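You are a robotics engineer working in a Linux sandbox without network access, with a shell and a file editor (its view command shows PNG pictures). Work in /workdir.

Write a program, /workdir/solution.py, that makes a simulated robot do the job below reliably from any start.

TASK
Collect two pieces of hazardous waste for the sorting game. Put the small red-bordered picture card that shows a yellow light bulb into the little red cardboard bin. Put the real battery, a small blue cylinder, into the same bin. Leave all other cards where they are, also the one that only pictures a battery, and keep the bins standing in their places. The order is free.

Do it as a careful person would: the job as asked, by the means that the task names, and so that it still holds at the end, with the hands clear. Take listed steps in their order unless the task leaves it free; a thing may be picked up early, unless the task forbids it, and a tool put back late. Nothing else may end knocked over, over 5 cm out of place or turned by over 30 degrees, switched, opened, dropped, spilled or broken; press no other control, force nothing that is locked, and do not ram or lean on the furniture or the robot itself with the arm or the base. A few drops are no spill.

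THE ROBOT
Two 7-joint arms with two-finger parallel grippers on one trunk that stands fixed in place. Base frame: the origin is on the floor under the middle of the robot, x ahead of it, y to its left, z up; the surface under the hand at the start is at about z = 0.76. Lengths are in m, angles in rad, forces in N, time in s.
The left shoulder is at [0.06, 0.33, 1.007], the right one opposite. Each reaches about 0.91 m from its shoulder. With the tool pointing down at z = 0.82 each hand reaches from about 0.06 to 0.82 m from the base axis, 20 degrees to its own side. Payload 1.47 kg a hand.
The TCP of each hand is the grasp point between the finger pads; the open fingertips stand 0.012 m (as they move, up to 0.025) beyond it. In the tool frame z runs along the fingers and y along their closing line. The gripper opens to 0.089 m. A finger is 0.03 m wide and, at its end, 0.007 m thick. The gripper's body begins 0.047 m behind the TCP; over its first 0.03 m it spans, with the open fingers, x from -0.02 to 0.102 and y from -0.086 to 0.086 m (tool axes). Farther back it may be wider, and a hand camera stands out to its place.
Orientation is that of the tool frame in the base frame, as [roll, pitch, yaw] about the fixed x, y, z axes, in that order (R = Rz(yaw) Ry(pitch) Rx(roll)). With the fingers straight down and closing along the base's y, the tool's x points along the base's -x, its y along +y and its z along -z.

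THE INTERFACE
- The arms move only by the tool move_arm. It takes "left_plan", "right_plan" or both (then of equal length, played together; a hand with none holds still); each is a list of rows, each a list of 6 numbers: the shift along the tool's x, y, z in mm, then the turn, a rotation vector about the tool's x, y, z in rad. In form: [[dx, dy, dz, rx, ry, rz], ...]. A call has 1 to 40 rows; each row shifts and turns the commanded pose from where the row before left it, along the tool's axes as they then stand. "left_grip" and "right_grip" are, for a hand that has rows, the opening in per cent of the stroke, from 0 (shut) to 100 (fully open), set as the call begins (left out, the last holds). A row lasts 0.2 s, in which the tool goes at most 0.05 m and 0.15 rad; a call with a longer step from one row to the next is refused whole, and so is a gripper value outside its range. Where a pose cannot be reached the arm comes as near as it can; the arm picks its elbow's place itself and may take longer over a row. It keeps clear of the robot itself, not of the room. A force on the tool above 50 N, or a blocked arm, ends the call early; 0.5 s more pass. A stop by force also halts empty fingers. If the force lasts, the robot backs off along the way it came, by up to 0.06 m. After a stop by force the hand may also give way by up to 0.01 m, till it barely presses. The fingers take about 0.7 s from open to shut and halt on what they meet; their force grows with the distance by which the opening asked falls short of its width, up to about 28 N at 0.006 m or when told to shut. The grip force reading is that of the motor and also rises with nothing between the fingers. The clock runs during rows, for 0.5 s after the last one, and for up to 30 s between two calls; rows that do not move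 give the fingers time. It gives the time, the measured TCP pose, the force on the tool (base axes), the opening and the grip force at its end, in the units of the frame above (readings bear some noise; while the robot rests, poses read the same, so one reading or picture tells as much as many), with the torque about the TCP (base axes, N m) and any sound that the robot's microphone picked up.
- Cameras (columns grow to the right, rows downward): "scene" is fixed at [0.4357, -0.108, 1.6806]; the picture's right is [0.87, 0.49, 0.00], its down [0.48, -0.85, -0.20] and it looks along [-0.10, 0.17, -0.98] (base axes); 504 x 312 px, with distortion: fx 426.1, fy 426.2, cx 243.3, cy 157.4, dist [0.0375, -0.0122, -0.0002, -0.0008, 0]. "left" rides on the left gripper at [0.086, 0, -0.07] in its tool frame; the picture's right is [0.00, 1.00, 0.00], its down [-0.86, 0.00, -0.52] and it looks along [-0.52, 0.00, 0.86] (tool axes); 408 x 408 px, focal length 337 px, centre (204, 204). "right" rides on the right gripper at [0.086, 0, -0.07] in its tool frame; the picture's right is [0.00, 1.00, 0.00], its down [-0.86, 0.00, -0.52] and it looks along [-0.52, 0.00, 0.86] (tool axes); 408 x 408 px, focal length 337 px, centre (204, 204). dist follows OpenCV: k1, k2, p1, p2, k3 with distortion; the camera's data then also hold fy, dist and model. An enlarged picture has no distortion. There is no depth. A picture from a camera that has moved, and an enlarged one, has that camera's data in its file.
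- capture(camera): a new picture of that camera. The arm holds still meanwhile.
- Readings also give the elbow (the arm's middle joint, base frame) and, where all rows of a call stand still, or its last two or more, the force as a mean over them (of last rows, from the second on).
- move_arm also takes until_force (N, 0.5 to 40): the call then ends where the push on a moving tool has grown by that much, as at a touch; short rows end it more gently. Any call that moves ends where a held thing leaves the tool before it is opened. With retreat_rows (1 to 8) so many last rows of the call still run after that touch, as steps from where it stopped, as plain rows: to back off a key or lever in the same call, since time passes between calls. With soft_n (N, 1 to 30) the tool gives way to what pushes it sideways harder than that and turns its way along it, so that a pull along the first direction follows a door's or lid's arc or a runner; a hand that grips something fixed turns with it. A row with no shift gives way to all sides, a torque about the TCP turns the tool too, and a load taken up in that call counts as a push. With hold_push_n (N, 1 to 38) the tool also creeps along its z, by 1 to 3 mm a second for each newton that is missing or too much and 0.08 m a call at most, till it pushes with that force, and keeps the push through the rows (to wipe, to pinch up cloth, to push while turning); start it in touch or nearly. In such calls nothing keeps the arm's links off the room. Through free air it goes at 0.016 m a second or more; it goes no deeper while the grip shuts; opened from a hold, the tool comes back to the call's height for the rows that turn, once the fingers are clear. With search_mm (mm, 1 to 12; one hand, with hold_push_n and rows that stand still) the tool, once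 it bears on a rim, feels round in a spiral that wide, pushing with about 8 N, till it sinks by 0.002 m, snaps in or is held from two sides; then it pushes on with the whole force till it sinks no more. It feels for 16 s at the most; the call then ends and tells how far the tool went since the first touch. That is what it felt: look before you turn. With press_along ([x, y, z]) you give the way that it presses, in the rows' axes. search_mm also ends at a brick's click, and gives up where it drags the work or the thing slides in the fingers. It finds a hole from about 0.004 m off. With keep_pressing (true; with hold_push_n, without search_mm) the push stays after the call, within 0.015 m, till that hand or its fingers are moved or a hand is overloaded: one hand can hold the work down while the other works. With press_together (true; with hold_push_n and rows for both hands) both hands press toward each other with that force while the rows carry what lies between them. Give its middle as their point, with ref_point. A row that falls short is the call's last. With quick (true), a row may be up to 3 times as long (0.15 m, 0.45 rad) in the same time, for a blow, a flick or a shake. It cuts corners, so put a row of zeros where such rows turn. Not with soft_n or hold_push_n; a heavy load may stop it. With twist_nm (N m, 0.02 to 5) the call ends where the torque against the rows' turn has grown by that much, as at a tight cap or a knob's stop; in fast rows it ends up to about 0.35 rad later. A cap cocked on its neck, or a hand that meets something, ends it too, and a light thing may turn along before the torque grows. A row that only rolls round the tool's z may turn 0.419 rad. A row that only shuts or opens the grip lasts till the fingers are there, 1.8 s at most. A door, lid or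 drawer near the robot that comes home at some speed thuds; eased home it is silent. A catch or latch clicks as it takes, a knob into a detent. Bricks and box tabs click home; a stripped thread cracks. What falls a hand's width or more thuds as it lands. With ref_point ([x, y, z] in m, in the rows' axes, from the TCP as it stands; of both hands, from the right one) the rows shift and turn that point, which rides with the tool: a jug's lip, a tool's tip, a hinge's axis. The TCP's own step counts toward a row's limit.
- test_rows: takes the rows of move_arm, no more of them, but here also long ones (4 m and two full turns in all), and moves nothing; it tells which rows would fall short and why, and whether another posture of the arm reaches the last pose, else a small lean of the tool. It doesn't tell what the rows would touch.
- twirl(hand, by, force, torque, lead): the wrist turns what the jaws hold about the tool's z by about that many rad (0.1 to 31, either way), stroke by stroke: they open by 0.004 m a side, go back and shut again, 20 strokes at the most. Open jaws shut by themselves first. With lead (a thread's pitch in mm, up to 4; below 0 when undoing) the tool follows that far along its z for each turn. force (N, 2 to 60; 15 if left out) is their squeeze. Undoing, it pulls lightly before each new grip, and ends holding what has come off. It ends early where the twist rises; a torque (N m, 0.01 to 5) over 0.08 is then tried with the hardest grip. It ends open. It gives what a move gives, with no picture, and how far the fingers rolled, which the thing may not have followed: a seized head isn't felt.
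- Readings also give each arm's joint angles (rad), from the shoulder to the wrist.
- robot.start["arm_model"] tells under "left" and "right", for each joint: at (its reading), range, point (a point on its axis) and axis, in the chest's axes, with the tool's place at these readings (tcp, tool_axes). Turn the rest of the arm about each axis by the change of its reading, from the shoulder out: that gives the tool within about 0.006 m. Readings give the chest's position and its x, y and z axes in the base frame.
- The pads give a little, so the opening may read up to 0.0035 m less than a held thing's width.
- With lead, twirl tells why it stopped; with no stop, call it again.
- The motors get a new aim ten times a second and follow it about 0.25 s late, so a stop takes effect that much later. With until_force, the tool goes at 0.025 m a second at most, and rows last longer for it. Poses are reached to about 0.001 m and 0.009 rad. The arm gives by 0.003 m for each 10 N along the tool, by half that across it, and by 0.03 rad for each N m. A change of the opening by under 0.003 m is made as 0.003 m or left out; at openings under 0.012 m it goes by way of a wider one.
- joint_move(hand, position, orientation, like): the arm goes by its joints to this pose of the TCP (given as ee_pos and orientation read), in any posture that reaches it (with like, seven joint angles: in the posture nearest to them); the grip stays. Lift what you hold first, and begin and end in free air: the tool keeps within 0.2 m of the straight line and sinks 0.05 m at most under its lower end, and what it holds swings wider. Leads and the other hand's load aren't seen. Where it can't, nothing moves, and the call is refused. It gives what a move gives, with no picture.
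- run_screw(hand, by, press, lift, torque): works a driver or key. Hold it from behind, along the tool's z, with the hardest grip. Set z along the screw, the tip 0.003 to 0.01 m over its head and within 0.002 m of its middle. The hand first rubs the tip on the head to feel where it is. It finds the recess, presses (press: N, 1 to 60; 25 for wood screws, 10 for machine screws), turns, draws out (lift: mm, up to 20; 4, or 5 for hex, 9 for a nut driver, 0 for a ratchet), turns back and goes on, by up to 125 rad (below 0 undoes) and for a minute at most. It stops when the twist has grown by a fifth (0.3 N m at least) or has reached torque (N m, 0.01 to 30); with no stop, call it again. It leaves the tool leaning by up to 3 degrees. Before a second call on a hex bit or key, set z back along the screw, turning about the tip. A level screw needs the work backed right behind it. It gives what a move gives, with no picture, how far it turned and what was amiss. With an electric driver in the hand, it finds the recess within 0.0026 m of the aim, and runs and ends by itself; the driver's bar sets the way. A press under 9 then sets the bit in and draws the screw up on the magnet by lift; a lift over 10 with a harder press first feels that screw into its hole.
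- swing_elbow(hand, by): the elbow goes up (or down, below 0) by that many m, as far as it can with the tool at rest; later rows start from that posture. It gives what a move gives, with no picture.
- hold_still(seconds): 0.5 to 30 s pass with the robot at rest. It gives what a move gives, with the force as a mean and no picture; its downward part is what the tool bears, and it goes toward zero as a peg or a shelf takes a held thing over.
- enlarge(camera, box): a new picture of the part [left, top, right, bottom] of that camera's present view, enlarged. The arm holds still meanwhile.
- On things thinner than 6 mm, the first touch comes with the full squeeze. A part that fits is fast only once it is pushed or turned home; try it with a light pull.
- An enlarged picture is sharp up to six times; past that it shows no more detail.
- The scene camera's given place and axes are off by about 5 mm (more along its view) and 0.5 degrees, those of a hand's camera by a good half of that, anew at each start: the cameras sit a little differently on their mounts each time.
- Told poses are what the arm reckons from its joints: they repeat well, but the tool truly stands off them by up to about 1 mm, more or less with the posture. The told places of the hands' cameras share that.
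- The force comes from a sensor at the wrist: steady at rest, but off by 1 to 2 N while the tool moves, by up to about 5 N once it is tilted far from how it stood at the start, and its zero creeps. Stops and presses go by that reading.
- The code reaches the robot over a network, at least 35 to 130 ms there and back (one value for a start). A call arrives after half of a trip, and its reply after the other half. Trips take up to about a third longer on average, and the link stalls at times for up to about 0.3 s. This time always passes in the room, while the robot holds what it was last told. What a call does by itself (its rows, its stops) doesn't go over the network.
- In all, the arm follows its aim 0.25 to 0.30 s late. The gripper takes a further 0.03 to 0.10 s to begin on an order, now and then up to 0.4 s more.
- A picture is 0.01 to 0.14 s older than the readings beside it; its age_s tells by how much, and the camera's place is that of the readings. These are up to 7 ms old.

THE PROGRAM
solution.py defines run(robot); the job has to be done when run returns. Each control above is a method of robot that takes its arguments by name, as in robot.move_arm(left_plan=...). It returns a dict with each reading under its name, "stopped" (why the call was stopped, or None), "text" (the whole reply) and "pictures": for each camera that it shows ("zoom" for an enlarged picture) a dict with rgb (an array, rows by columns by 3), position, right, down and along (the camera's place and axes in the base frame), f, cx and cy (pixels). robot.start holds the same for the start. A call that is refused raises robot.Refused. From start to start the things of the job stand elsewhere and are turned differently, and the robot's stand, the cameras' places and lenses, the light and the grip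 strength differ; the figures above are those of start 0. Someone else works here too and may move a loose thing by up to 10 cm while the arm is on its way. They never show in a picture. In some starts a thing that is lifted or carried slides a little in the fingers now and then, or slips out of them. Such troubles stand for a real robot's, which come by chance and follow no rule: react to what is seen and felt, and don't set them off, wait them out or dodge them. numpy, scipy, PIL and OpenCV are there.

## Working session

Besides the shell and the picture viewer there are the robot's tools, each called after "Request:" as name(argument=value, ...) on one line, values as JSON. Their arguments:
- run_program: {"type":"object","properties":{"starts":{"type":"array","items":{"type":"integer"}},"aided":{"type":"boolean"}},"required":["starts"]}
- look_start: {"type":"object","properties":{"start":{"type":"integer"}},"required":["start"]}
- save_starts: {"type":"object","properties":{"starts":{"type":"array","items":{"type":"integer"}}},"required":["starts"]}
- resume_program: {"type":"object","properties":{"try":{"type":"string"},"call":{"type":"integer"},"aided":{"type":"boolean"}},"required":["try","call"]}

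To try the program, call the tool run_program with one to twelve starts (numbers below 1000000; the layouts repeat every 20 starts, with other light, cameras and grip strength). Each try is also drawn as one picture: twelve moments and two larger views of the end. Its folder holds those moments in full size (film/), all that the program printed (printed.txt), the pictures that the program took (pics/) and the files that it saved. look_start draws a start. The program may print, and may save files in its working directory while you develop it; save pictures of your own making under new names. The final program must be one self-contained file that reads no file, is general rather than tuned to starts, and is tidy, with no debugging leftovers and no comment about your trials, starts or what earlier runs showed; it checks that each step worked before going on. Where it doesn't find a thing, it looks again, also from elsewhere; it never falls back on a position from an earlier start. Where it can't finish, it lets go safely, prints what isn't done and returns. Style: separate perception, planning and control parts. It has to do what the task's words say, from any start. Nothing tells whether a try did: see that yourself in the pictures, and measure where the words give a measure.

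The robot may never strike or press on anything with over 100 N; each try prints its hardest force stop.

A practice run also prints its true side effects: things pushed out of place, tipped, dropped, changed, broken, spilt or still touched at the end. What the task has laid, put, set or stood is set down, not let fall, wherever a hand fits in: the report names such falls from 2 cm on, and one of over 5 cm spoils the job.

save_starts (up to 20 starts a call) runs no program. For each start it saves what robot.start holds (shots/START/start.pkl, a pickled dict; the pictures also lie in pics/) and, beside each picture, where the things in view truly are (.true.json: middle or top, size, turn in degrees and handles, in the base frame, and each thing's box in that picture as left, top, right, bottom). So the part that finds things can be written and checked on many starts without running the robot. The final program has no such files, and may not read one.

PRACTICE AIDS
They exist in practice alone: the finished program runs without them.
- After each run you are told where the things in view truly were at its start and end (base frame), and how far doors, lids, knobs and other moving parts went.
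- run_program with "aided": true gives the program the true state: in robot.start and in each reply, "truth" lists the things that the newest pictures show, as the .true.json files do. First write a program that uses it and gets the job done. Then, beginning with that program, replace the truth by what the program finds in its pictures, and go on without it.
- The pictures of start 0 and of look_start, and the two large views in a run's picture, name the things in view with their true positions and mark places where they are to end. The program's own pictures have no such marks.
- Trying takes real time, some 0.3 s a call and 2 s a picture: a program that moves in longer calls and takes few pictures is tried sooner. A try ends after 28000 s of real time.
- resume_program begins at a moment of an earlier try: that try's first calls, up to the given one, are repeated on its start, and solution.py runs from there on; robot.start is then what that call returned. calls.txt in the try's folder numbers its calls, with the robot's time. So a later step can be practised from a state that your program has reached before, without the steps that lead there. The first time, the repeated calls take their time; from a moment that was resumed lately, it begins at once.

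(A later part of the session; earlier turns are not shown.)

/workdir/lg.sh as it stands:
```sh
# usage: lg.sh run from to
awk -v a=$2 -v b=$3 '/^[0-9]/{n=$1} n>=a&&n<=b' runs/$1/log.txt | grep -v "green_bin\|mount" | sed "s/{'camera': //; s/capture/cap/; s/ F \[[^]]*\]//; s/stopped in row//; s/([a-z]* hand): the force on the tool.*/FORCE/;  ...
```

```bash
cd /workdir && cat src/c_planning.py src/d_control.py dev/debug_tail.py
```

```text
# ----------------------------------------------------------------------------
# Planning
# ----------------------------------------------------------------------------

SHOULDER_X, SHOULDER_Y, SHOULDER_Z = 0.06, 0.33, 1.007
ARM_LENGTH, WRIST_OFFSET, WRIST_TO_TIPS = 0.637, 0.076, 0.272
WRIST_MARGIN = 0.3           # turn kept from where the last joint's range has its gap
KNUCKLE = 0.022              # a finger's thickness at the height of a bin's rim

# Heights of the fingertips.
TRAVEL_Z = RIM_Z + 0.025
LOOK_Z = TABLE_Z + 0.155
SURVEY_Z = TABLE_Z + 0.34

# Where the fingers go along the bin's axis, and how low. The battery is gripped across the
# bin, which is roomy enough for that only near its wide end and short of the knuckles.
BIN_STATION = {CARD: 0.002, BATTERY: 0.014}
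BIN_TIP_Z = {CARD: TABLE_Z + 0.0025, BATTERY: RIM_Z - 0.038}


def shoulder(hand):
    return np.array([SHOULDER_X, SIDE[hand] * SHOULDER_Y])


def bearing(hand, xy):
    offset = xy - shoulder(hand)
    return np.arctan2(offset[1], offset[0])


def nearer_hand(xy):
    return "left" if xy[1] > 0 else "right"


def tool_axes(yaw, lean=(0.0, 0.0)):
    """Tool pointing down, its camera looking along yaw, its tips swung out by lean (x, y)."""
    tilt = Rotation.from_rotvec([lean[1], -lean[0], 0.0])
    return (tilt * Rotation.from_euler("z", yaw)).as_matrix() @ np.diag([-1.0, 1.0, -1.0])


@dataclass(frozen=True, eq=False)
class Stance:
    """Where a hand's fingertips stand over the table. The fingers close across yaw."""
    hand: str
    xy: np.ndarray
    yaw: float
    lean: tuple = (0.0, 0.0)

    @property
    def strain(self):
        """A cost that grows with the lean and near the ends of the arm's range."""
        stretch = np.linalg.norm(self.xy - shoulder(self.hand))
        twist = abs(abs(self.yaw - bearing(self.hand, self.xy)) - np.pi)
        return (30 * np.linalg.norm(self.lean) + 5 * max(0.0, stretch - 0.62)
                + max(0.0, twist - 2.5))


def stance_at(hand, xy, yaw, top_z=TRAVEL_Z, pitch=0.0, roll=0.0):
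    """The most upright stance that the arm reaches up to top_z, or None.

    pitch and roll limit the lean along and across yaw.
    """
    outward = bearing(hand, xy)
    twist = (SIDE[hand] * (yaw - outward)) % (2 * np.pi)
    if not WRIST_MARGIN < twist < 2 * np.pi - WRIST_MARGIN:
        return None
    limits = np.array([pitch, roll])
    reach = WRIST_OFFSET + np.sqrt(ARM_LENGTH ** 2 - (top_z + WRIST_TO_TIPS - SHOULDER_Z) ** 2)
    for amount in np.arange(0, 0.6, 0.02):
        lean = turn(yaw) @ np.clip(amount * unit(outward - yaw), -limits, limits)
        if np.linalg.norm(xy - WRIST_TO_TIPS * np.sin(lean) - shoulder(hand)) < reach:
            return Stance(hand, xy, outward + SIDE[hand] * twist, tuple(lean))
    return None


def parking_stance(hand):
    return Stance(hand, np.array([0.34, SIDE[hand] * 0.52]), SIDE[hand] * 1.6)


def survey_stances():
    """Pairs of stances from which the two hand cameras see the table, the usual one first."""
    for x, y, yaw in ((0.44, 0.22, 0.0), (0.60, 0.20, np.pi), (0.50, 0.42, 1.0),
                      (0.56, 0.17, 0.1)):
        yield [Stance(hand, np.array([x, SIDE[hand] * y]), SIDE[hand] * yaw) for hand in HANDS]


def clearance(points, obstacles):
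    return min((float(other.distance(points).min()) for other in obstacles), default=1.0)


def sight_blocked(xy, yaw, bins, depth):
    """Whether a bin stands within depth of a place on the camera's side."""
    return clearance(xy - np.linspace(0.02, depth, 6)[:, None] * unit(yaw), bins) < 0.008


def plan_look(hands, xy, yaws, bins, avoid=None):
    """A stance at LOOK_Z whose camera looks steeply down on xy, not along the yaw to avoid."""
    options = []
    for hand, step in itertools.product(hands, range(16)):
        yaw = yaws[hand] + step * np.pi / 8
        for setback in (0.0, 0.05, 0.1, 0.15):
            stance = stance_at(hand, xy - setback * unit(bearing(hand, xy)), yaw, LOOK_Z, 0.1, 0.1)
            if stance:
                cost = (0.2 * stance.strain + 30 * setback + 0.3 * abs(stance.yaw - yaws[hand])
                        + 2 * hands.index(hand) + 3 * sight_blocked(xy, yaw, bins, 0.05)
                        + 3 * (avoid is not None and abs(wrap(yaw - avoid)) < 1.5))
                options.append((cost, stance))
                break
    return min(options, key=lambda option: option[0], default=(0, None))[1]


@dataclass(frozen=True, eq=False)
class Grasp:
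    stance: Stance
    span: float        # the thing's width between the fingers
    opening: float     # the opening on the way down
    square: bool       # held so that it can go into the bin


def finger_outline(xy, yaw, opening):
    """Points that cover what the fingers take up below the height of a bin's rim."""
    across = np.linspace(-1, 1, 21) * (opening / 2 + KNUCKLE)
    along = np.linspace(-1, 1, 7) * FINGER_HALF_WIDTH
    return np.array(list(itertools.product(along, across))) @ turn(yaw).T + xy


def plan_grasp(thing, obstacles, target, yaws, hands=HANDS):
    """The best grasp that stays clear of the obstacles, or None.

    A square grasp is taken wherever one fits. A skew one only serves to bring the thing
    out into the open.
    """
    period = np.pi / 2 if thing.kind == CARD else np.pi
    bins = [other for other in obstacles if other.kind in (RED_BIN, GREEN_BIN)]
    near = [other for other in obstacles if other.distance(thing.xy)[0] < 0.09]
    deliveries = {hand: plan_delivery(hand, thing.kind, 0.0, target, yaws[hand]) for hand in hands}
    options = []
    for skew in np.arange(24) * np.pi / 12:
        yaw = thing.yaw + skew
        is_square = abs(wrap(skew, period)) < 1e-6
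        span = float(np.ptp(thing.footprint @ unit(yaw + np.pi / 2)))
        for shift, spare in itertools.product((0, 0.004, -0.004, 0.008, -0.008, 0.012, -0.012),
                                              (0.013, 0.007)):
            xy = thing.xy + shift * unit(yaw)
            gap = clearance(finger_outline(xy, yaw, span + spare), near) if near else 1.0
            if gap < 0.001:
                continue
            for hand in hands:
                stance = stance_at(hand, xy, yaw, pitch=0.2, roll=0.03)
                if not stance:
                    continue
                delivery = deliveries[hand]
                cost = (stance.strain + (delivery.strain if delivery else 4.0)
                        + 0.25 * abs(stance.yaw - yaws[hand]) + 20 * (not is_square)
                        + 250 * abs(shift) - 150 * spare + 900 * max(0.0, 0.008 - gap)
                        + 2 * sight_blocked(thing.xy, yaw, bins, 0.075))
                options.append((cost, Grasp(stance, span, span + spare, is_square)))
            if gap > 0.008:
                break
    return min(options, key=lambda option: option[0], default=(0, None))[1]


def plan_delivery(hand, kind, ahead, target, yaw_now):
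    """The stance from which a held thing goes straight down into the bin, or None.

    ahead is how far the thing's middle sits ahead of the fingers' middle.
    """
    options = []
    for sign in (1, -1):
        if kind == CARD:
            yaw = target.yaw + sign * np.pi / 2
            local = [BIN_STATION[kind], -sign * ahead / 2]
            fits = abs(ahead) < 0.009
        else:
            yaw = target.yaw + (1 - sign) * np.pi / 2
            local = [min(BIN_STATION[kind], BIN_STATION[kind] + 0.002 - sign * ahead), 0.0005]
            fits = local[0] > BIN_STATION[kind] - 0.004
        may_lean = hand == nearer_hand(target.xy)
        stance = stance_at(hand, target.to_base(np.array([local]))[0], yaw,
                           pitch=0.12 if may_lean else 0.06, roll=0.04 if may_lean else 0.0)
        if fits and stance:
            cost = (stance.strain + 0.25 * abs(stance.yaw - yaw_now)
                    + 150 * (BIN_STATION[kind] - local[0]))
            options.append((cost, stance))
    return min(options, key=lambda option: option[0], default=(0, None))[1]


def plan_rest(start, table, obstacles, target):
    """A stance over open table where a held thing can wait for a new grasp, or None."""
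    places, room = table.open_places(0.03)
    for other in obstacles:
        room = np.minimum(room, other.distance(places))
    stretch = np.linalg.norm(places - shoulder(nearer_hand(target.xy)), axis=1)
    costs = (np.linalg.norm(places - start.xy, axis=1)
             + 0.7 * np.linalg.norm(places - target.xy, axis=1)
             + 15 * np.maximum(0, 0.07 - room) + 15 * np.maximum(0, stretch - 0.66))
    for index in np.argsort(costs):
        for change in (0.0, 0.7, -0.7):
            stance = stance_at(start.hand, places[index], start.yaw + change)
            if stance and room[index] >= 0.03:
                return stance
    return None


def plan_route(start, goal, table, avoided):
    """Stances that lead to the goal without carrying a thing over the avoided bins."""
    def cost(*corners):
        legs = list(zip(corners, corners[1:]))
        total = 0.0
        for a, b in legs:
            points = np.linspace(a, b, 20)
            nearness = sum(np.clip(1 - other.distance(points) / 0.05, 0, 1) for other in avoided)
            total += np.linalg.norm(b - a) * (1 + 12 * np.mean(nearness ** 2))
        return total

    direct = cost(start.xy, goal.xy)
    if direct < np.linalg.norm(goal.xy - start.xy) + 0.02:
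        return [goal]
    detours = [(cost(start.xy, via, goal.xy), via) for via in table.open_places(0.04)[0][::2]]
    for total, via in sorted(detours, key=lambda detour: detour[0]):
        if total > direct:
            break
        first, second = np.linalg.norm(via - start.xy), np.linalg.norm(goal.xy - via)
        yaw = start.yaw + (goal.yaw - start.yaw) * first / (first + second)
        stance = stance_at(goal.hand, via, yaw)
        if stance and abs(stance.yaw - yaw) < 0.1:
            return [stance, goal]
    return [goal]


# ----------------------------------------------------------------------------
# Control
# ----------------------------------------------------------------------------

STROKE = 0.0888
MAX_ROWS, ROW_TURN = 40, 0.13
FREE_STEP, CARRY_STEP, FEEL_STEP, TOUCH_STEP = 0.04, 0.025, 0.004, 0.001
TOUCH_FORCE = 3.0
SQUEEZE = {CARD: 0.0015, BATTERY: 0.015}    # opening asked short of the thing's width
RELEASE_GAP = {CARD: 0.0055, BATTERY: 0.0036}
ATTEMPTS = 8


class Setback(Exception):
    """A step didn't work out; the job may look again and retry."""


class Missing(Exception):
    """A thing is not to be seen from anywhere."""


class Arms:
    """Moves the hands between stances, and keeps their newest readings."""

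    def __init__(self, robot):
        self.robot = robot
        self.reading = robot.start
        self.aim = {hand: self._measured(hand) for hand in HANDS}

    def _measured(self, hand):
        axes = Rotation.from_euler("xyz", self.reading[f"{hand}_orientation"]).as_matrix()
        return np.array(self.reading[f"{hand}_ee_pos"], float), axes

    def opening(self, hand):
        return float(self.reading[f"{hand}_width"])

    def tips(self, hand):
        position, axes = self.aim[hand]
        return position + axes[:, 2] * tip_reach(self.opening(hand))

    def stance(self, hand):
        """The present stance, its yaw counted the way the last joint is wound."""
        axes, xy = self.aim[hand][1], self.tips(hand)[:2]
        wound = bearing(hand, xy) + SIDE[hand] * (self.reading[f"{hand}_joint angles"][6] + np.pi)
        yaw = np.arctan2(-axes[1, 0] - axes[0, 1], axes[1, 1] - axes[0, 0])
        return Stance(hand, xy, wound + wrap(yaw - wound), tuple(np.arcsin(axes[:2, 2])))

    def yaws(self):
        return {hand: self.stance(hand).yaw for hand in HANDS}

    def grips(self, hand, span):
        """Whether the fingers press on something of about this width."""
        return (abs(self.opening(hand) - span) < 0.004
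                and self.reading[f"{hand}_grip_force"] > 1.2)

    def _send(self, poses, opening=None, **options):
        """Play lists of poses, one for each moving hand; returns why it stopped, if it did."""
        for hand, path in poses.items():
            rows = []
            for position, axes in path:
                last_position, last_axes = self.aim[hand]
                shift = last_axes.T @ (position - last_position) * 1000
                twist = Rotation.from_matrix(last_axes.T @ axes).as_rotvec()
                rows.append([float(value) for value in (*shift, *twist)])
                self.aim[hand] = position, axes
            options[f"{hand}_plan"] = rows
            if opening is not None:
                options[f"{hand}_grip"] = float(np.clip(100 * opening / STROKE, 0, 100))
        try:
            self.reading = self.robot.move_arm(**options)
            stopped = self.reading["stopped"]
        except self.robot.Refused as refusal:
            stopped = f"refused: {refusal}"
        for hand in poses:
            (aim, aim_axes), (position, axes) = self.aim[hand], self._measured(hand)
            twist = Rotation.from_matrix(aim_axes.T @ axes).as_rotvec()
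            if np.linalg.norm(position - aim) > 0.006 or np.linalg.norm(twist) > 0.05:
                stopped = stopped or "the arm fell short"
            trust = 1.0 if stopped else 0.25
            self.aim[hand] = (aim + trust * (position - aim),
                              aim_axes @ Rotation.from_rotvec(trust * twist).as_matrix())
        return stopped

    def _row_count(self, stance, z, step):
        now = self.stance(stance.hand)
        distance = np.linalg.norm(np.append(stance.xy, z) - self.tips(stance.hand))
        angle = abs(stance.yaw - now.yaw) + np.linalg.norm(np.subtract(stance.lean, now.lean))
        return int(np.ceil(max(distance / step, angle / ROW_TURN, 1)))

    def _line(self, stance, z, count, opening):
        """Poses on the straight way to a stance with the fingertips at height z."""
        now, start = self.stance(stance.hand), self.aim[stance.hand][0]
        reach = tip_reach(self.opening(stance.hand) if opening is None else opening)
        end = np.append(stance.xy, z) - tool_axes(stance.yaw, stance.lean)[:, 2] * reach
        states = np.linspace([*start, now.yaw, *now.lean], [*end, stance.yaw, *stance.lean],
                             count + 1)[1:]
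        return [(state[:3], tool_axes(state[3], state[4:])) for state in states]

    def move(self, stances, z, step=FREE_STEP, opening=None):
        """Go straight through free air to one stance for each moving hand."""
        count = max(self._row_count(stance, z, step) for stance in stances)
        lines = {stance.hand: self._line(stance, z, count, opening) for stance in stances}
        for first in range(0, count, MAX_ROWS):
            part = {hand: line[first:first + MAX_ROWS] for hand, line in lines.items()}
            stopped = self._send(part, opening)
            if stopped:
                raise Setback(f"a move ended early ({stopped})")

    def rise(self, hand, z, step=CARRY_STEP):
< truncated lines 339-385 >
...lf.known else LIKELY):
                if camera in HANDS or kind not in self.known:
                    self.known[kind] = seen[0]
        return view

    def sightings(self, views, kind):
        found = [thing for view in views for thing in find(view, kind, self.card_may_be_flipped)]
        return sorted(found, key=lambda thing: -thing.score)

    def bins(self, but=None):
        return [self.known[kind] for kind in (RED_BIN, GREEN_BIN)
                if kind in self.known and kind != but]

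    def obstacles(self, but):
        return [thing for kind, thing in self.known.items() if kind != but]


class Job:
    def __init__(self, robot):
        self.robot = robot
        self.arms = Arms(robot)
        self.eyes = Eyes(robot, self.arms)
        self.load = None        # kind and grasp of the thing in hand
        self.done = set()

    # Getting about

    def park(self, hands):
        stances = [parking_stance(hand) for hand in hands]
        stances = [stance for stance in stances
                   if np.linalg.norm(self.arms.stance(stance.hand).xy - stance.xy) > 0.02]
        for stance in stances:
            self.arms.rise(stance.hand, TRAVEL_Z)
        if stances:
            self.arms.move(stances, SURVEY_Z - 0.05)

    def go(self, stance, z, opening=None):
        """Bring one hand to a stance above the bins, with the other out of its way."""
        self.park([hand for hand in HANDS if hand != stance.hand])
        self.arms.rise(stance.hand, TRAVEL_Z)
        if not self.load:
            self.arms.move([stance], z, opening=opening)
            return
        start = self.arms.stance(stance.hand)
        for corner in plan_route(start, stance, self.eyes.table, self.eyes.bins(but=RED_BIN)):
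            self.arms.move([corner], z, CARRY_STEP)
            self.check_load()

    # Finding things

    def survey(self, stances):
        for hand in HANDS:
            self.arms.rise(hand, TRAVEL_Z)
        self.park([hand for hand in HANDS if SIDE[hand] * self.arms.tips(hand)[1] < 0.05])
        self.arms.move(stances, SURVEY_Z, opening=STROKE)
        return [self.eyes.look(hand) for hand in HANDS]

    def first_look(self):
        views = [self.eyes.view_of(hand, self.robot.start["pictures"][hand]) for hand in HANDS]
        views += self.survey(next(survey_stances()))
        for kind in SHAPES:
            seen = self.eyes.sightings(views, kind)
            if seen:
                self.eyes.known[kind] = seen[0]

    def leads(self, kind):
        """Places where a thing may be: where it was last, then what ever new views suggest."""
        if kind in self.eyes.known:
            yield self.eyes.known[kind].xy
        if self.load:
            return
        for stances in survey_stances():
            for thing in self.eyes.sightings(self.survey(stances), kind)[:2]:
                yield thing.xy
        self.park(HANDS)
        for thing in self.eyes.sightings([self.eyes.look("scene")], kind)[:2]:
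            yield thing.xy

    def look_closely(self, kind, xy, hand):
        """A sure sighting near xy with its view, from up to three sides; else None, None."""
        hands = [hand] if self.load else sorted(HANDS, key=lambda other: other != hand)
        avoid = None
        for _ in range(3):
            stance = plan_look(hands, xy, self.arms.yaws(), self.eyes.bins(but=kind), avoid)
            if not stance:
                break
            self.go(stance, LOOK_Z, None if self.load else STROKE)
            view = self.eyes.look(stance.hand)
            seen = self.eyes.sightings([view], kind)
            if seen and seen[0].score > SURE and in_plain_view(view, seen[0], []):
                self.eyes.known[kind] = seen[0]
                return seen[0], view
            if seen and np.linalg.norm(seen[0].xy - xy) > 0.02:
                xy = seen[0].xy
            elif avoid is None:
                avoid = stance.yaw
            else:
                break
        return None, None

    def locate(self, kind, hand=None):
        for xy in self.leads(kind):
            thing, view = self.look_closely(kind, xy, hand or nearer_hand(xy))
            if thing:
                return thing, view
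        if self.load:
            raise Setback(f"the {kind} is no longer where it was")
        self.eyes.known.pop(kind, None)
        raise Missing(f"the {kind} is nowhere to be seen")

    def is_in_bin(self, kind, hand=None):
        container, view = self.locate(RED_BIN, hand)
        return shows_in_bin(view, container, kind)

    # Picking up

    def grasp_for(self, thing, hands=HANDS):
        return plan_grasp(thing, self.eyes.obstacles(but=thing.kind), self.eyes.known[RED_BIN],
                          self.arms.yaws(), hands)

    def look_again(self, thing, hand):
        """The thing as the hand on its way down sees it; a setback if it has gone."""
        view = self.eyes.look(hand)
        if not in_plain_view(view, thing, self.eyes.bins()):
            return thing
        seen = self.eyes.sightings([view], thing.kind)
        period = np.pi / 2 if thing.kind == CARD else np.pi
        if seen:
            self.eyes.known[thing.kind] = seen[0]
            change = wrap(seen[0].yaw - thing.yaw, period)
            if np.linalg.norm(seen[0].xy - thing.xy) < 0.007 and abs(change) < 0.2:
                return replace(seen[0], yaw=thing.yaw + change) if seen[0].score > SURE else thing
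        raise Setback(f"the {thing.kind} has moved")

    def pick(self, kind):
        rough = self.grasp_for(self.eyes.known[kind]) if kind in self.eyes.known else None
        thing, _ = self.locate(kind, rough.stance.hand if rough else None)
        grasp = self.grasp_for(thing)
        if not grasp:
            raise Setback(f"no hand can get at the {kind}")
        stance, hand = grasp.stance, grasp.stance.hand
        self.go(stance, TRAVEL_Z, grasp.opening)
        self.arms.set_opening(hand, grasp.opening)

        corner_drop = FINGER_HALF_WIDTH * np.linalg.norm(stance.lean)
        for z in (TABLE_Z + 0.024, TABLE_Z + 0.006 + corner_drop):
            seen = self.look_again(thing, hand)
            stance = replace(stance, xy=stance.xy + seen.xy - thing.xy,
                             yaw=stance.yaw + seen.yaw - thing.yaw)
            thing = seen
            if self.arms.feel_down(stance, z) > z + 0.003:
                raise Setback(f"the fingers met something on the way down to the {kind}")
        self.look_again(thing, hand)

        floor = self.arms.feel_down(stance, TABLE_Z - 0.005, TOUCH_STEP)
        swing = tip_reach(grasp.span) - tip_reach(grasp.opening)
        lift = max(TIP_LIFT[kind] - corner_drop, 0.0) + swing - 0.0005
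        self.arms.move([stance], floor + lift)
        self.arms.set_opening(hand, grasp.span - SQUEEZE[kind])
        if not self.arms.grips(hand, grasp.span):
            self.arms.set_opening(hand, grasp.opening)
            raise Setback(f"the fingers didn't close on the {kind}")
        self.load = kind, grasp
        self.eyes.card_may_be_flipped |= kind == CARD
        self.arms.rise(hand, TRAVEL_Z, 0.012)
        self.check_load()

    # Putting down

    def check_load(self):
        kind, grasp = self.load
        if not self.arms.grips(grasp.stance.hand, grasp.span):
            raise Setback(f"the {kind} slipped out")

    def release(self, gap):
        """Open the fingers a little and draw them straight up."""
        kind, grasp = self.load
        stance = self.arms.stance(grasp.stance.hand)
        self.arms.set_opening(stance.hand, grasp.span + gap)
        if self.arms.grips(stance.hand, grasp.span):
            self.arms.set_opening(stance.hand, grasp.span + gap + 0.001)
        self.load = None
        self.eyes.known[kind] = Thing(kind, stance.xy, stance.yaw)
        self.arms.rise(stance.hand, TRAVEL_Z, 0.012)

    def put_in_bin(self):
        """Set the held thing down in the red bin; False if this grasp can't do that."""
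        kind, grasp = self.load
        hand = grasp.stance.hand
        for _ in range(7):
            before = self.eyes.known[RED_BIN]
            ahead = held_offset(self.eyes.look(hand), kind) or 0.0
            target, now = self.eyes.known[RED_BIN], self.arms.stance(hand)
            stance = plan_delivery(hand, kind, ahead, target, now.yaw)
            if not stance:
                return False
            arrived = np.linalg.norm(stance.xy - now.xy) < 0.004 and abs(stance.yaw - now.yaw) < 0.1
            if not arrived:
                self.go(stance, TRAVEL_Z)
            elif target is before:
                self.locate(RED_BIN, hand)
            else:
                self.arms.move([stance], TRAVEL_Z - 0.008, CARRY_STEP)
                reached = self.arms.feel_down(stance, BIN_TIP_Z[kind])
                self.check_load()
                if reached < BIN_TIP_Z[kind] + 0.01:
                    self.release(RELEASE_GAP[kind])
                    return True
                self.arms.rise(hand, TRAVEL_Z, 0.012)
        return False

    def put_on_table(self):
        """Set the held thing down in the open, within reach of the hand nearer the bin."""
        kind, grasp = self.load
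        stance = plan_rest(self.arms.stance(grasp.stance.hand), self.eyes.table,
                           self.eyes.obstacles(but=kind), self.eyes.known[RED_BIN]) or grasp.stance
        self.go(stance, TRAVEL_Z)
        if self.arms.feel_down(stance, TABLE_Z + 0.008) < TABLE_Z + 0.01:
            self.arms.feel_down(stance, TABLE_Z - 0.003, TOUCH_STEP)
        self.check_load()
        if self.arms.tips(stance.hand)[2] > TABLE_Z + 0.025:
            raise Setback(f"something is in the way of the {kind} on the table")
        self.release(0.008)

    # The job

    def recover(self):
        """After a setback: note a lost load, and bring the fingers up clear of the bins."""
        for hand in HANDS:
            for _ in range(3):
                if self.load and self.load[1].stance.hand == hand:
                    kind, grasp = self.load
                    if not self.arms.grips(hand, grasp.span):
                        stance = self.arms.stance(hand)
                        self.eyes.known[kind] = Thing(kind, stance.xy, stance.yaw)
                        self.load = None
                try:
                    self.arms.rise(hand, TRAVEL_Z, 0.012)
                    break
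                except Setback as setback:
                    print(f"Setback: {setback}")

    def advance(self, kind):
        """Bring a thing one step on; True once it is seen in the red bin."""
        if RED_BIN not in self.eyes.known:
            self.locate(RED_BIN)
        if self.load:
            self.put_on_table()
        last = self.eyes.known.get(kind)
        if last and self.eyes.known[RED_BIN].distance(last.xy)[0] < 0.02 and self.is_in_bin(kind):
            return True
        self.pick(kind)
        grasp = self.load[1]
        if grasp.square and self.put_in_bin():
            return self.is_in_bin(kind, grasp.stance.hand)
        self.put_on_table()
        return False

    def collect(self, kind):
        for _ in range(ATTEMPTS):
            try:
                if self.advance(kind):
                    self.done.add(kind)
                    self.eyes.known.pop(kind, None)
                    return
            except Setback as setback:
                print(f"Setback: {setback}")
                self.recover()
            except Missing as missing:
                print(f"Giving up: {missing}")
                return

    def withdraw(self):
        """Set down whatever is still in hand, and take both hands clear."""
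        for _ in range(3):
            try:
                if self.load:
                    self.put_on_table()
                self.park(HANDS)
                return
            except Setback as setback:
                print(f"Setback: {setback}")
                self.recover()


def run(robot):
    job = Job(robot)
    try:
        job.first_look()
    except Setback as setback:
        print(f"Setback: {setback}")
    for kind in (CARD, BATTERY):
        job.collect(kind)
    job.withdraw()
    for kind in (CARD, BATTERY):
        print(f"The {kind} is in the red bin." if kind in job.done
              else f"Not done: the {kind} is not in the red bin.")


# ---- development logging ----
import pickle as _pk
_run = run
_log = open('log.txt', 'w') if __name__ != 'sol' else None
def _L(*a): print(*a, file=_log, flush=True)
_T = {}
_N = {CARD:'light bulb card',BATTERY:'aa battery',RED_BIN:'red hazardous waste bin',GREEN_BIN:'green recycling bin'}
class _R:
    def __init__(s, r): s.r = r; s.start = r.start; s.Refused = r.Refused; s.n = 0
    def __getattr__(s, name):
        def f(**k):
            o = getattr(s.r, name)(**k); s.n += 1
            if name == 'move_arm':
                for h in HANDS:
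                    if h + '_plan' in k:
                        _L(s.n, 't', o['clock'], h, len(k[h+'_plan']), 'g', round(k.get(h+'_grip', -1), 1), o[h+'_ee_pos'], 'yaw', round(np.degrees(wrap(o[h+'_orientation'][2]-np.pi))), 'j7', o[h+'_joint angles'][6], 'w', o[h+'_width'], o[h+'_grip_force'], 'F', o[h+'_force'], (o['stopped'] or '')[:110], o.get('sound', ''), o.get('heard', ''))
            else:
                _T.clear(); _T.update({t['name']: t for t in o.get('truth', [])})
                _L(s.n, name, k, [(t['name'][:3], t['centre'], t['yaw'], t['tilt']) for t in o.get('truth', []) if t['name'] in list(_N.values())[:3]])
            return o
        return f
def run(robot):
    r = _R(robot); G = globals()
    f0, h0, v0, s0 = find, held_offset, Eyes.view_of, shows_in_bin
    def f1(view, kind, *a):
        out = f0(view, kind, *a); t = _T.get(_N[kind])
        for o in out:
            e = ''
            if t: e = 'ERR %.1f %.1f %.1f' % (*((o.xy - t['centre'][:2]) * 1000) @ turn(np.arctan2(view.axes[2][1], view.axes[2][0])), np.degrees(wrap(o.yaw - np.radians(t['yaw'] - (90 if 'bin' in kind else 0)), {CARD: np.pi/2, BATTERY: np.pi}.get(kind, 2*np.pi))))
            _L('    see', kind.replace(' ', '_'), o.xy.round(4), round(np.degrees(o.yaw)), 'score %.2f camz %.2f' % (o.score, view.place[2]), e)
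        return out
    def h1(view, kind):
        o = h0(view, kind); _L('    held', kind, o); return o
    def s1(*a):
        o = s0(*a); _L('    in bin', a[2], o); return o
    def v1(self, camera, picture):
        v = v0(self, camera, picture)
        _pk.dump(({k: x for k, x in picture.items()}, v.opening, self.mounts.get(camera, [np.zeros(3)])[0], dict(_T)), open('v%03d_%s.pkl' % (r.n, camera), 'wb'))
        if v.opening and v.opening > .086:
            m, sc = measure_mount(picture, v.opening); _L('    mount', camera, (m * 1000).round(1), round(sc, 2))
        return v
    G['find'], G['held_offset'], Eyes.view_of, G['shows_in_bin'] = f1, h1, v1, s1
    try: _run(r)
    finally: G['find'], G['held_offset'], Eyes.view_of, G['shows_in_bin'] = f0, h0, v0, s0
```

```bash
cd /workdir && sed -n 100,175p src/d_control.py; cat dev/inhand.py; ls runs dev
```

```text
        """Go straight through free air to one stance for each moving hand."""
        count = max(self._row_count(stance, z, step) for stance in stances)
        lines = {stance.hand: self._line(stance, z, count, opening) for stance in stances}
        for first in range(0, count, MAX_ROWS):
            part = {hand: line[first:first + MAX_ROWS] for hand, line in lines.items()}
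            stopped = self._send(part, opening)
            if stopped:
                raise Setback(f"a move ended early ({stopped})")

    def rise(self, hand, z, step=CARRY_STEP):
        """Go straight up to height z, unless the fingertips are there already."""
        if self.tips(hand)[2] < z - 0.003:
            self.move([self.stance(hand)], z, step)

    def feel_down(self, stance, z, step=FEEL_STEP):
        """Go slowly to height z, stopping at a touch; returns the height reached."""
        for _ in range(2):
            count = min(self._row_count(stance, z, step), MAX_ROWS)
            before = self.tips(stance.hand)[2]
            stopped = self._send({stance.hand: self._line(stance, z, count, None)},
                                 until_force=TOUCH_FORCE)
            reached = self.tips(stance.hand)[2]
            if not stopped or reached < z + 0.008 or before - reached < 0.002:
                break
        return reached

    def set_opening(self, hand, opening):
        self._send({hand: [self.aim[hand]] * 2}, opening)


class Eyes:
    """Takes pictures, and keeps what they have shown."""

    def __init__(self, robot, arms):
        self.robot, self.arms = robot, arms
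        self.mounts = {hand: (np.zeros(3), SURE) for hand in HANDS}
        self.table = TableMap()
        self.known = {}
        self.card_may_be_flipped = False

    def view_of(self, camera, picture):
        if camera not in HANDS:
            return View(picture)
        opening = self.arms.opening(camera)
        if opening > STROKE - 0.002:
            self.mounts[camera] = max(self.mounts[camera], measure_mount(picture, opening),
                                      key=lambda fit: fit[1])
        view = View(picture, opening, self.mounts[camera][0])
        self.table.add(view)
        return view

    def look(self, camera):
        """A new view; the places of the bins are brought up to date from it."""
        view = self.view_of(camera, self.robot.capture(camera=camera)["pictures"][camera])
        for kind in (RED_BIN, GREEN_BIN):
            seen = self.sightings([view], kind)
            if seen and seen[0].score > (SURE if kind in self.known else LIKELY):
                if camera in HANDS or kind not in self.known:
                    self.known[kind] = seen[0]
        return view

    def sightings(self, views, kind):
        found = [thing for view in views for thing in find(view, kind, self.card_may_be_flipped)]
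        return sorted(found, key=lambda thing: -thing.score)

    def bins(self, but=None):
        return [self.known[kind] for kind in (RED_BIN, GREEN_BIN)
                if kind in self.known and kind != but]

    def obstacles(self, but):
        return [thing for kind, thing in self.known.items() if kind != but]


class Job:
    def __init__(self, robot):
        self.robot = robot
import sys,glob,re,ast,numpy as np
for d in sorted(sum([glob.glob('runs/'+a) for a in sys.argv[1:]],[])):
    o=[]
    for l in open(d+'/log.txt'):
        m=re.match(r'(\d+) t (\S+) \w+ \d+ g \S+ (\[.*?\]) yaw (\S+) j7 \S+ w (\S+) (\S+)',l)
        if m:
            p=np.array(eval(m[3]));y=np.radians(float(m[4]));F=m[6]
            if 'left the tool' in l:o.append('LOST')
        if ' capture ' in l: T=eval(l[l.index('}')+1:])
        if l.startswith('    held'):
            k='lig' if 'card' in l else 'aa ';t=[t for t in T if t[0]==k][0];e=(np.array(t[1])-p)*1000
            o.append('%s a%.0f z%.0f t%d F%s'%(k[0],e[0]*np.cos(y)+e[1]*np.sin(y),e[2],t[3],F))
    print(d[5:],' | '.join(o[:12]))
dev:
base.py
batcol.py
binfit.py
binfit2.py
debug_tail.py
fing.py
inhand.py
m0.png
m1.png
m2.png
m3.png
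m4.png
mont.py
per.py
sol.py
t1.py
v.png

runs:
002_start0
003_start0
004_start0
005_start0
007_start0
007_start18
007_start3
008_start1
008_start10
008_start11
008_start12
008_start13
008_start2
008_start4
008_start5
008_start6
008_start7
008_start8
008_start9
009_start7
```

```bash
cd /workdir && sh lg.sh 008_start2 1 200 | head -120; cat runs/008_start2/printed.txt
```

```text
1 t 1.6 left 4 g 100.0 .4402 .2198 1.1128 yaw 0 j7 -2.635 w .0889 .0   
1 t 1.6 right 4 g 100.0 .4405 -.2203 1.1122 yaw 0 j7 -2.801 w .0889 .2   
2 cap left lig .61 -.169 .761 -13.0 0 red .518 -.101 .785 -76.0 0 aa  .587 .454 .767 16.0 0
3 cap right lig .61 -.169 .761 -13.0 0 red .518 -.101 .785 -76.0 0 aa  .587 .454 .767 16.0 0
    see red_bin  .515  -.1009 -166 score .75 camz 1.18 ERR -3.0 .1 -.1
    see battery .59   .4513 15 score .43 camz 1.20 ERR 3.0 -2.7 -1.5
    see battery .5895 .4521 15 score .46 camz 1.19 ERR 2.5 -1.9 -1.1
    see red_bin  .5173 -.1005 -167 score .52 camz 1.20 ERR -.7 .5 -.9
    see red_bin  .5143 -.0997 -166 score .72 camz 1.20 ERR -3.7 1.3 -.5
    see red_bin  .515  -.1009 -166 score .75 camz 1.18 ERR -3.0 .1 -.1
4 t 3.8 left 1 g 100.0 .4401 .2197 1.1123 yaw 0 j7 -2.634 w .0889 .1   
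4 t 3.8 right 1 g 100.0 .4404 -.2198 1.1124 yaw 0 j7 -2.798 w .0889 .1   
5 cap left lig .61 -.169 .761 -13.0 0 red .518 -.101 .785 -76.0 0 aa  .587 .454 .767 16.0 0
6 cap right lig .61 -.169 .761 -13.0 0 red .518 -.101 .785 -76.0 0 aa  .587 .454 .767 16.0 0
    see red_bin  .5151 -.1008 -166 score .74 camz 1.18 ERR -2.9 .2 -.1
7 t 10.1 left 25 g 100.0 .5991 .2002 1.1128 yaw -180 j7 .052 w .0889 .0   
7 t 10.1 right 25 g 100.0 .5993 -.1995 1.1128 yaw -180 j7 .185 w .0889 .1   
8 cap left lig .61 -.169 .761 -13.0 0 red .518 -.101 .785 -76.0 0 aa  .587 .454 .767 16.0 0
9 cap right lig .61 -.169 .761 -13.0 0 red .518 -.101 .785 -76.0 0 aa  .587 .454 .767 16.0 0
    see red_bin  .5216 -.0985 -166 score .80 camz 1.18 ERR -3.6 -2.5 -.1
    see card  .6135 -.1673 77 score .51 camz 1.18 ERR -3.5 -1.7 .1
10 t 13.8 left 12 .34 .5203 1.0613 yaw 91 j7 -1.428 w .0889 .0   
11 t 15.5 right 5 g 100.0 .613 -.1671 .928 yaw -180 j7 .204 w .0889 .0   
12 cap right lig .61 -.169 .761 -13.0 0 red .518 -.101 .785 -76.0 0 aa  .587 .454 .767 16.0 0
    see red_bin  .5219 -.0999 -166 score .73 camz 1.00 ERR -3.9 -1.1 -.4
    see card  .6134 -.168  77 score .78 camz 1.00 ERR -3.4 -1.0 -.1
13 t 17.1 right 3 g 48.4 .6128 -.1686 .8584 yaw 167 j7 .401 w .0432 .0   
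14 t 18.2 right 2 g 48.4 .6127 -.1686 .8587 yaw 167 j7 .4 w .0432 .0   
15 cap right lig .61 -.169 .761 -13.0 0 red .518 -.101 .785 -76.0 0 aa  .587 .454 .767 16.0 0
    see red_bin  .4962 -.0907 107 score .22 camz .93 ERR 23.5 -5.0 -86.6
    see card  .6138 -.1694 77 score .79 camz .93 ERR -3.8 -.5 -.1
16 t 21.7 right 13 .614 -.1696 .8081 yaw 167 j7 .389 w .0432 .1   
17 cap right lig .61 -.169 .761 -13.0 0 red .518 -.101 .785 -76.0 0 aa  .587 .454 .767 16.0 0
    see card  .6146 -.17   77 score .79 camz .88 ERR -4.7 -.1 -.2
18 t 23.6 right 5 .6148 -.171 .7896 yaw 167 j7 .379 w .0432 .0   
19 cap right lig .61 -.169 .761 -13.0 0 red .518 -.101 .785 -76.0 0 aa  .587 .454 .767 16.0 0
    see card  .6147 -.1699 78 score .71 camz .86 ERR -4.8 -.2 .8
20 t 26.1 right 11 .6152 -.1706 .7836 yaw 167 j7 .377 w .0432 .1  8 FORCE
21 t 27.0 right 1 .6146 -.169 .7848 yaw 167 j7 .387 w .0432 .0   
22 t 28.3 right 2 g 32.1 .6142 -.1701 .7851 yaw 167 j7 .389 w .0299 4.5   
23 t 30.4 right 7 .6141 -.1701 .8595 yaw 167 j7 .417 w .0299 3.9   
24 cap right lig .609 -.169 .836 -13.0 0 red .518 -.101 .785 -76.0 0 aa  .587 .454 .767 16.0 0
    held light bulb card .004000000000000024
25 t 33.0 right 9 .5194 -.1026 .8598 yaw 104 j7 1.677 w .0299 4.2   
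26 cap right lig .519 -.097 .836 -76.0 1 red .518 -.101 .785 -76.0 0 aa  .587 .454 .767 16.0 0
    see red_bin  .5198 -.1027 -166 score .50 camz .93 ERR -2.1 -1.3 .2
    held light bulb card .004000000000000024
27 t 34.1 right 1 .5181 -.1046 .8522 yaw 104 j7 1.67 w .0299 4.4   
28 t 38.2 right 17 .5182 -.1046 .7877 yaw 104 j7 1.616 w .0299 3.9   
29 t 39.5 right 2 g 40.0 .5182 -.1048 .7876 yaw 104 j7 1.616 w .0356 .1   
30 t 41.4 right 6 .5179 -.1052 .8595 yaw 104 j7 1.677 w .0356 .0   
31 t 42.7 right 3 g 100.0 .5195 -.1026 .9265 yaw 104 j7 1.719 w .0889 .0   
32 cap right lig .517 -.1 .763 -76.0 0 red .518 -.101 .785 -76.0 0 aa  .587 .454 .767 16.0 0
    see red_bin  .5197 -.1027 -166 score .81 camz 1.00 ERR -2.1 -1.2 -.3
    see red_bin  .5197 -.1027 -166 score .81 camz 1.00 ERR -2.1 -1.2 -.3
    in bin light bulb card True
33 t 48.4 right 23 .3402 -.5201 1.0635 yaw -91 j7 -1.419 w .0889 .1   
34 t 50.7 left 8 g 100.0 .5906 .4519 .9271 yaw 92 j7 -1.26 w .0889 .0   
35 cap left lig .517 -.1 .763 -76.0 0 red .518 -.101 .785 -76.0 0 aa  .587 .454 .767 16.0 0
    see battery .5884 .4532 16 score .68 camz 1.00 ERR -.8 -1.4 -.4
36 t 54.4 left 14 g 30.9 .5892 .4535 .8604 yaw -164 j7 .44 w .0277 .0   
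37 t 55.5 left 2 g 30.9 .5892 .4534 .8604 yaw -165 j7 .438 w .0277 .0   
38 cap left lig .517 -.1 .763 -76.0 0 red .518 -.101 .785 -76.0 0 aa  .587 .454 .767 16.0 0
    see battery .5899 .4541 16 score .61 camz .93 ERR -2.8 .6 -.2
39 t 58.9 left 13 .5906 .453 .8092 yaw -164 j7 .494 w .0277 .1   
40 cap left lig .517 -.1 .763 -76.0 0 red .518 -.101 .785 -76.0 0 aa  .587 .454 .767 16.0 0
    see battery .5862 .4531 16 score .50 camz .88 ERR 1.0 .6 -.4
41 t 61.0 left 5 .5906 .4543 .7919 yaw -164 j7 .511 w .0277 .0   
42 cap left lig .517 -.1 .763 -76.0 0 red .518 -.101 .785 -76.0 0 aa  .587 .454 .767 16.0 0
    see battery .5911 .4543 16 score .44 camz .87 ERR -4.0 .8 .1
43 t 63.7 left 12 .5904 .4541 .7852 yaw -164 j7 .518 w .0277 .1  10 FORCE
44 t 64.6 left 1 .5898 .4538 .7873 yaw -164 j7 .518 w .0277 .0   
45 t 65.9 left 2 g .0 .5898 .4538 .7862 yaw -164 j7 .52 w .014 28.1   
46 t 68.0 left 7 .5901 .454 .8602 yaw -164 j7 .45 w .014 27.8   
47 cap left lig .517 -.1 .763 -76.0 0 red .518 -.101 .785 -76.0 0 aa  .588 .453 .841 16.0 0
    held battery .0015000000000000221
48 t 71.7 left 14 .4954 .1209 .8607 yaw -165 j7 1.072 w .014 27.9   
49 t 74.6 left 10 .506 -.0931 .8612 yaw -166 j7 1.606 w .014 27.5   
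50 t 76.1 left 4 .5081 -.0012 .8598 yaw -166 j7 1.581 w .014 28.3   
51 t 80.2 left 17 .5096 -.0 .7927 yaw -166 j7 1.597 w .014 28.1   
52 t 82.9 left 11 .5101 -.0008 .7861 yaw -166 j7 1.597 w .014 27.5  10 FORCE
53 t 84.2 left 2 g 25.2 .5098 .0001 .7865 yaw -166 j7 1.599 w .0227 .1   
54 t 86.2 left 7 .5091 .0003 .8606 yaw -166 j7 1.58 w .0227 .0   
55 t 87.9 left 2 g 100.0 .5098 -.0005 .9275 yaw -166 j7 1.553 w .0889 .1   
56 cap left lig .517 -.1 .763 -76.0 0 red .518 -.101 .785 -76.0 0 aa  .507 .003 .767 14.0 39
    see red_bin  .5183 -.099  -166 score .71 camz 1.00 ERR -.8 -1.8 -.4
    see battery .5086 .0033 13 score .68 camz 1.00 ERR -1.6 .0 -.6
57 t 89.5 left 3 g 30.9 .5088 .0039 .8598 yaw -166 j7 1.578 w .0274 .1   
58 t 90.6 left 2 g 30.9 .5086 .0036 .8601 yaw -166 j7 1.578 w .0274 .0   
59 cap left lig .517 -.1 .763 -76.0 0 red .518 -.101 .785 -76.0 0 aa  .507 .003 .767 14.0 39
    see red_bin  .5196 -.0997 -167 score .43 camz .93 ERR -1.9 -.9 -1.2
    see battery .5064 .0027 13 score .62 camz .93 ERR .7 .1 -.5
60 t 94.1 left 13 .5058 .0024 .8091 yaw -166 j7 1.599 w .0274 .0   
61 cap left lig .517 -.1 .763 -76.0 0 red .518 -.101 .785 -76.0 0 aa  .507 .003 .767 14.0 39
    see battery .5102 .0035 13 score .57 camz .88 ERR -3.2 .2 -.7
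62 t 96.0 left 5 .5104 .0037 .7914 yaw -167 j7 1.585 w .0274 .0   
63 cap left lig .517 -.1 .763 -76.0 0 red .518 -.101 .785 -76.0 0 aa  .507 .003 .767 14.0 39
    see battery .5103 .0037 14 score .51 camz .87 ERR -3.3 .1 -.2
64 t 99.1 left 12 .5098 .0035 .7851 yaw -167 j7 1.587 w .0274 .0  11 FORCE
65 t 100.0 left 1 .5107 .004 .787 yaw -166 j7 1.592 w .0274 .0   
66 t 101.3 left 2 g .0 .5106 .004 .7866 yaw -166 j7 1.592 w .0144 27.6   
67 t 103.3 left 7 .5096 .0034 .861 yaw -166 j7 1.573 w .0144 27.6   
68 cap left lig .517 -.1 .763 -76.0 0 red .518 -.101 .785 -76.0 0 aa  .506 .002 .841 14.0 39
    see red_bin  .5199 -.0992 -167 score .44 camz .94 ERR -2.3 -1.3 -.9
    held battery .013000000000000032
69 t 109.1 left 25 .5062 -.0935 .8605 yaw 27 j7 -1.306 w .0144 28.3   
70 t 110.7 left 4 .5094 .0004 .8612 yaw 27 j7 -1.326 w .0144 28.0   
71 t 114.8 left 17 .5099 -.0003 .7929 yaw 27 j7 -1.312 w .0144 27.7   
72 t 117.3 left 11 .5099 -.0001 .7867 yaw 27 j7 -1.312 w .0144 28.0  9 FORCE
73 t 118.5 left 2 g 25.2 .51 -.0001 .7867 yaw 27 j7 -1.312 w .0227 .1   
74 t 120.6 left 7 .5094 .0 .8607 yaw 27 j7 -1.333 w .0227 .1   
75 t 122.3 left 2 g 100.0 .5093 -.0005 .9272 yaw 27 j7 -1.356 w .0889 .0   
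76 cap left lig .517 -.1 .763 -76.0 0 red .518 -.101 .785 -76.0 0 aa  .513 .001 .767 -153.0 39
    see red_bin  .5186 -.1002 -167 score .43 camz 1.00 ERR .8 .4 -1.2
    see battery .5144 .0009 27 score .65 camz 1.00 ERR 1.2 -.8 -.2
77 t 124.2 left 3 g 30.9 .5142 .0006 .8604 yaw 27 j7 -1.34 w .0277 .1   
78 t 125.3 left 2 g 30.9 .5142 .0006 .8604 yaw 27 j7 -1.34 w .0277 .0   
79 cap left lig .517 -.1 .763 -76.0 0 red .518 -.101 .785 -76.0 0 aa  .513 .001 .767 -153.0 39
    see red_bin  .5184 -.1001 -168 score .32 camz .93 ERR .8 .6 -1.7
    see battery .5151 .0013 27 score .64 camz .93 ERR 2.0 -.7 -.3
Setback: a move ended early (the arm fell short)
Setback: a move ended early (the arm fell short)
Setback: a move ended early (the arm fell short)
Setback: a move ended early (the arm fell short)
Setback: a move ended early (the arm fell short)
Setback: a move ended early (the arm fell short)
Setback: a move ended early (the arm fell short)
Setback: a move ended early (the arm fell short)
The light bulb card is in the red bin.
Not done: the battery is not in the red bin.
```

```bash
cd /workdir && python3 -c "
import pickle,pprint
s=pickle.load(open('shots/0/start.pkl','rb'))
pprint.pprint(s['arm_model'])
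print([k for k in s])
"; cat solution.py | tail -50; cat runs/009_start7/printed.txt | head -50
```

```text
{'left': {'at': [1.06064,
                 -0.47874,
                 -0.39497,
                 2.06856,
                 -0.1775,
                 1.52123,
                 -2.42688],
          'axis': [[0.0, 0.0, -1.0],
                   [0.8726, 0.4884, 0.0],
                   [0.225, -0.402, -0.8876],
                   [0.6386, 0.7488, -0.1773],
                   [-0.754, 0.6549, 0.0502],
                   [0.6557, 0.755, -0.001],
                   [0.0011, 0.0003, 1.0]],
          'point': [[0.06, 0.33, 0.0],
                    [0.06, 0.33, 0.0],
                    [-0.0059, 0.4478, 0.2601],
                    [0.0327, 0.4201, 0.2824],
                    [0.3029, 0.2037, 0.3413],
                    [0.3029, 0.2037, 0.3413],
                    [0.3601, 0.1538, 0.2443]],
          'range': [[-3.05433, 3.05433],
                    [-2.02458, 2.05949],
                    [-3.05433, 3.05433],
                    [-0.05236, 3.15905],
                    [-3.05433, 3.05433],
                    [-1.65806, 3.10669],
                    [-3.05433, 3.05433]],
          'slides': [False, False, False, False, False, False, False],
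          'tcp': [0.36, 0.1538, 0.0945],
          'tool_axes': [[-1.0, 0.0003, 0.0011],
                        [0.0003, 1.0, -0.0003],
                        [-0.0011, -0.0003, -1.0]]},
 'right': {'at': [0.98733,
                  -0.37786,
                  -0.32009,
                  1.93156,
                  -0.11502,
                  1.56957,
                  -2.45533],
           'axis': [[0.0, 0.0, 1.0],
                    [-0.8345, 0.551, 0.0],
                    [-0.2033, -0.3079, 0.9295],
                    [-0.631, 0.7671, 0.1161],
                    [0.7723, 0.6353, -0.0005],
                    [-0.6353, 0.7723, 0.0014],
                    [-0.0004, 0.0015, -1.0]],
           'point': [[0.06, -0.33, 0.0],
                     [0.06, -0.33, 0.0],
                     [0.0004, -0.4202, 0.2723],
                     [0.0397, -0.3907, 0.2907],
                     [0.31, -0.18, 0.3675],
                     [0.31, -0.18, 0.3675],
                     [0.3687, -0.1316, 0.2706]],
           'range': [[-3.05433, 3.05433],
                     [-2.02458, 2.05949],
                     [-3.05433, 3.05433],
                     [-0.05236, 3.15905],
                     [-3.05433, 3.05433],
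                     [-1.65806, 3.10669],
                     [-3.05433, 3.05433]],
           'slides': [False, False, False, False, False, False, False],
           'tcp': [0.3686, -0.1313, 0.1208],
           'tool_axes': [[-1.0, -0.0021, 0.0004],
                         [-0.0021, 1.0, 0.0015],
                         [-0.0004, 0.0015, -1.0]]}}
['stopped', 'text', 'clock', 'left_ee_pos', 'left_orientation', 'left_force', 'left_ft_torque', 'left_width', 'left_grip_force', 'left_joint angles', 'left_elbow', 'right_ee_pos', 'right_orientation', 'right_force', 'right_ft_torque', 'right_width', 'right_grip_force', 'right_joint angles', 'right_elbow', 'chest position', 'chest axes', 'pictures', 'arm_model']
def run(robot):
    print(robot.start['text'])
    for r in ([30,0,0,0,0,0],[0,-30,0,0,0,0],[60,-60,0,0,0,0]):
        print(robot.test_rows(right_plan=[r])['text'])
    print(robot.move_arm(right_plan=[[20,-20,0,0,0,0]]*2)['text'][-500:])
clock: 61.3
left_ee_pos: [0.3405, 0.5201, 1.0626]
left_orientation: [3.14, -0.003, -1.543]
left_force: [-0.1, -0.2, -0.3]
left_ft_torque: [0.03, -0.01, 0.0]
left_width: 0.0889
left_grip_force: 0.0
left_joint angles: [-0.155, -0.51, -0.34, 2.213, -0.164, 1.419, -1.972]
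left_elbow: [-0.0411, 0.332, 1.287]
right_ee_pos: [0.5613, 0.0545, 0.9267]
right_orientation: [3.14, 0.0, 0.814]
right_force: [0.6, -0.1, 0.0]
right_ft_torque: [0.02, 0.08, 0.01]
right_width: 0.0889
right_grip_force: 0.2
right_joint angles: [3.058, -1.171, -1.627, 1.253, -1.175, 1.646, 0.361]
right_elbow: [0.334, -0.3002, 1.118]
right hand out of reach, approached as far as the arm can: row 8 (row 8: joint 1 at its end (1 is at the shoulder); short by 0.019 m and 0.0 rad)
right joints allow a turn about the tool's z of: [2.618, -3.316]
chest position: [-0.0, 0.0001, 1.0069]
chest axes: [[1.0, 0.0, 0.0], [0.0, 1.0, 0.0], [0.0, 0.0, 1.0]]
right hand would fall short: row 1 (row 1: joint 1 at its end (1 is at the shoulder); short by 0.03 m and 0.0 rad; another posture of the arm reaches the last pose)
right hand would fall short: row 1 (row 1: joint 1 at its end (1 is at the shoulder); short by 0.026 m and 0.0 rad; another posture of the arm reaches the last pose)
right hand would fall short: row 1 (row 1: joint 1 at its end (1 is at the shoulder); short by 0.085 m and 0.0 rad; another posture of the arm reaches the last pose)
ight_ft_torque: [-0.01, 0.04, 0.0]
right_width: 0.0889
right_grip_force: 0.0
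right_joint angles: [3.058, -1.169, -1.627, 1.253, -1.175, 1.644, 0.36]
right_elbow: [0.334, -0.2999, 1.1191]
right hand out of reach, approached as far as the arm can: row 1 (row 1: joint 1 at its end (1 is at the shoulder); short by 0.028 m and 0.0 rad)
right joints allow a turn about the tool's z of: [2.618, -3.316]
chest position: [-0.0, 0.0001, 1.0069]
chest axes: [[1.0, 0.0, 0.0], [0.0, 1.0, 0.0], [0.0, 0.0, 1.0]]
```

```bash
cd /workdir && sed -n 45,52p runs/008_start2/calls.txt | cut -c1-300; ls runs/008_start2 | head -20; ls runs/008_start2/pics | head
```

```text
45 65.9 s move_arm
46 68.0 s move_arm
47 68.2 s capture
48 71.7 s move_arm
49 74.6 s move_arm
50 76.1 s move_arm
51 80.2 s move_arm
52 82.9 s move_arm
calls.txt
film
film.png
log.txt
pics
printed.txt
solution.py
v000_left.pkl
v000_right.pkl
v002_left.pkl
v003_right.pkl
v005_left.pkl
v006_right.pkl
v008_left.pkl
v009_right.pkl
v012_right.pkl
v015_right.pkl
v017_right.pkl
v019_right.pkl
v024_right.pkl
000_left.json
000_left.png
000_right.json
000_right.png
000_scene.json
000_scene.png
002_left.json
002_left.png
003_right.json
003_right.png
```

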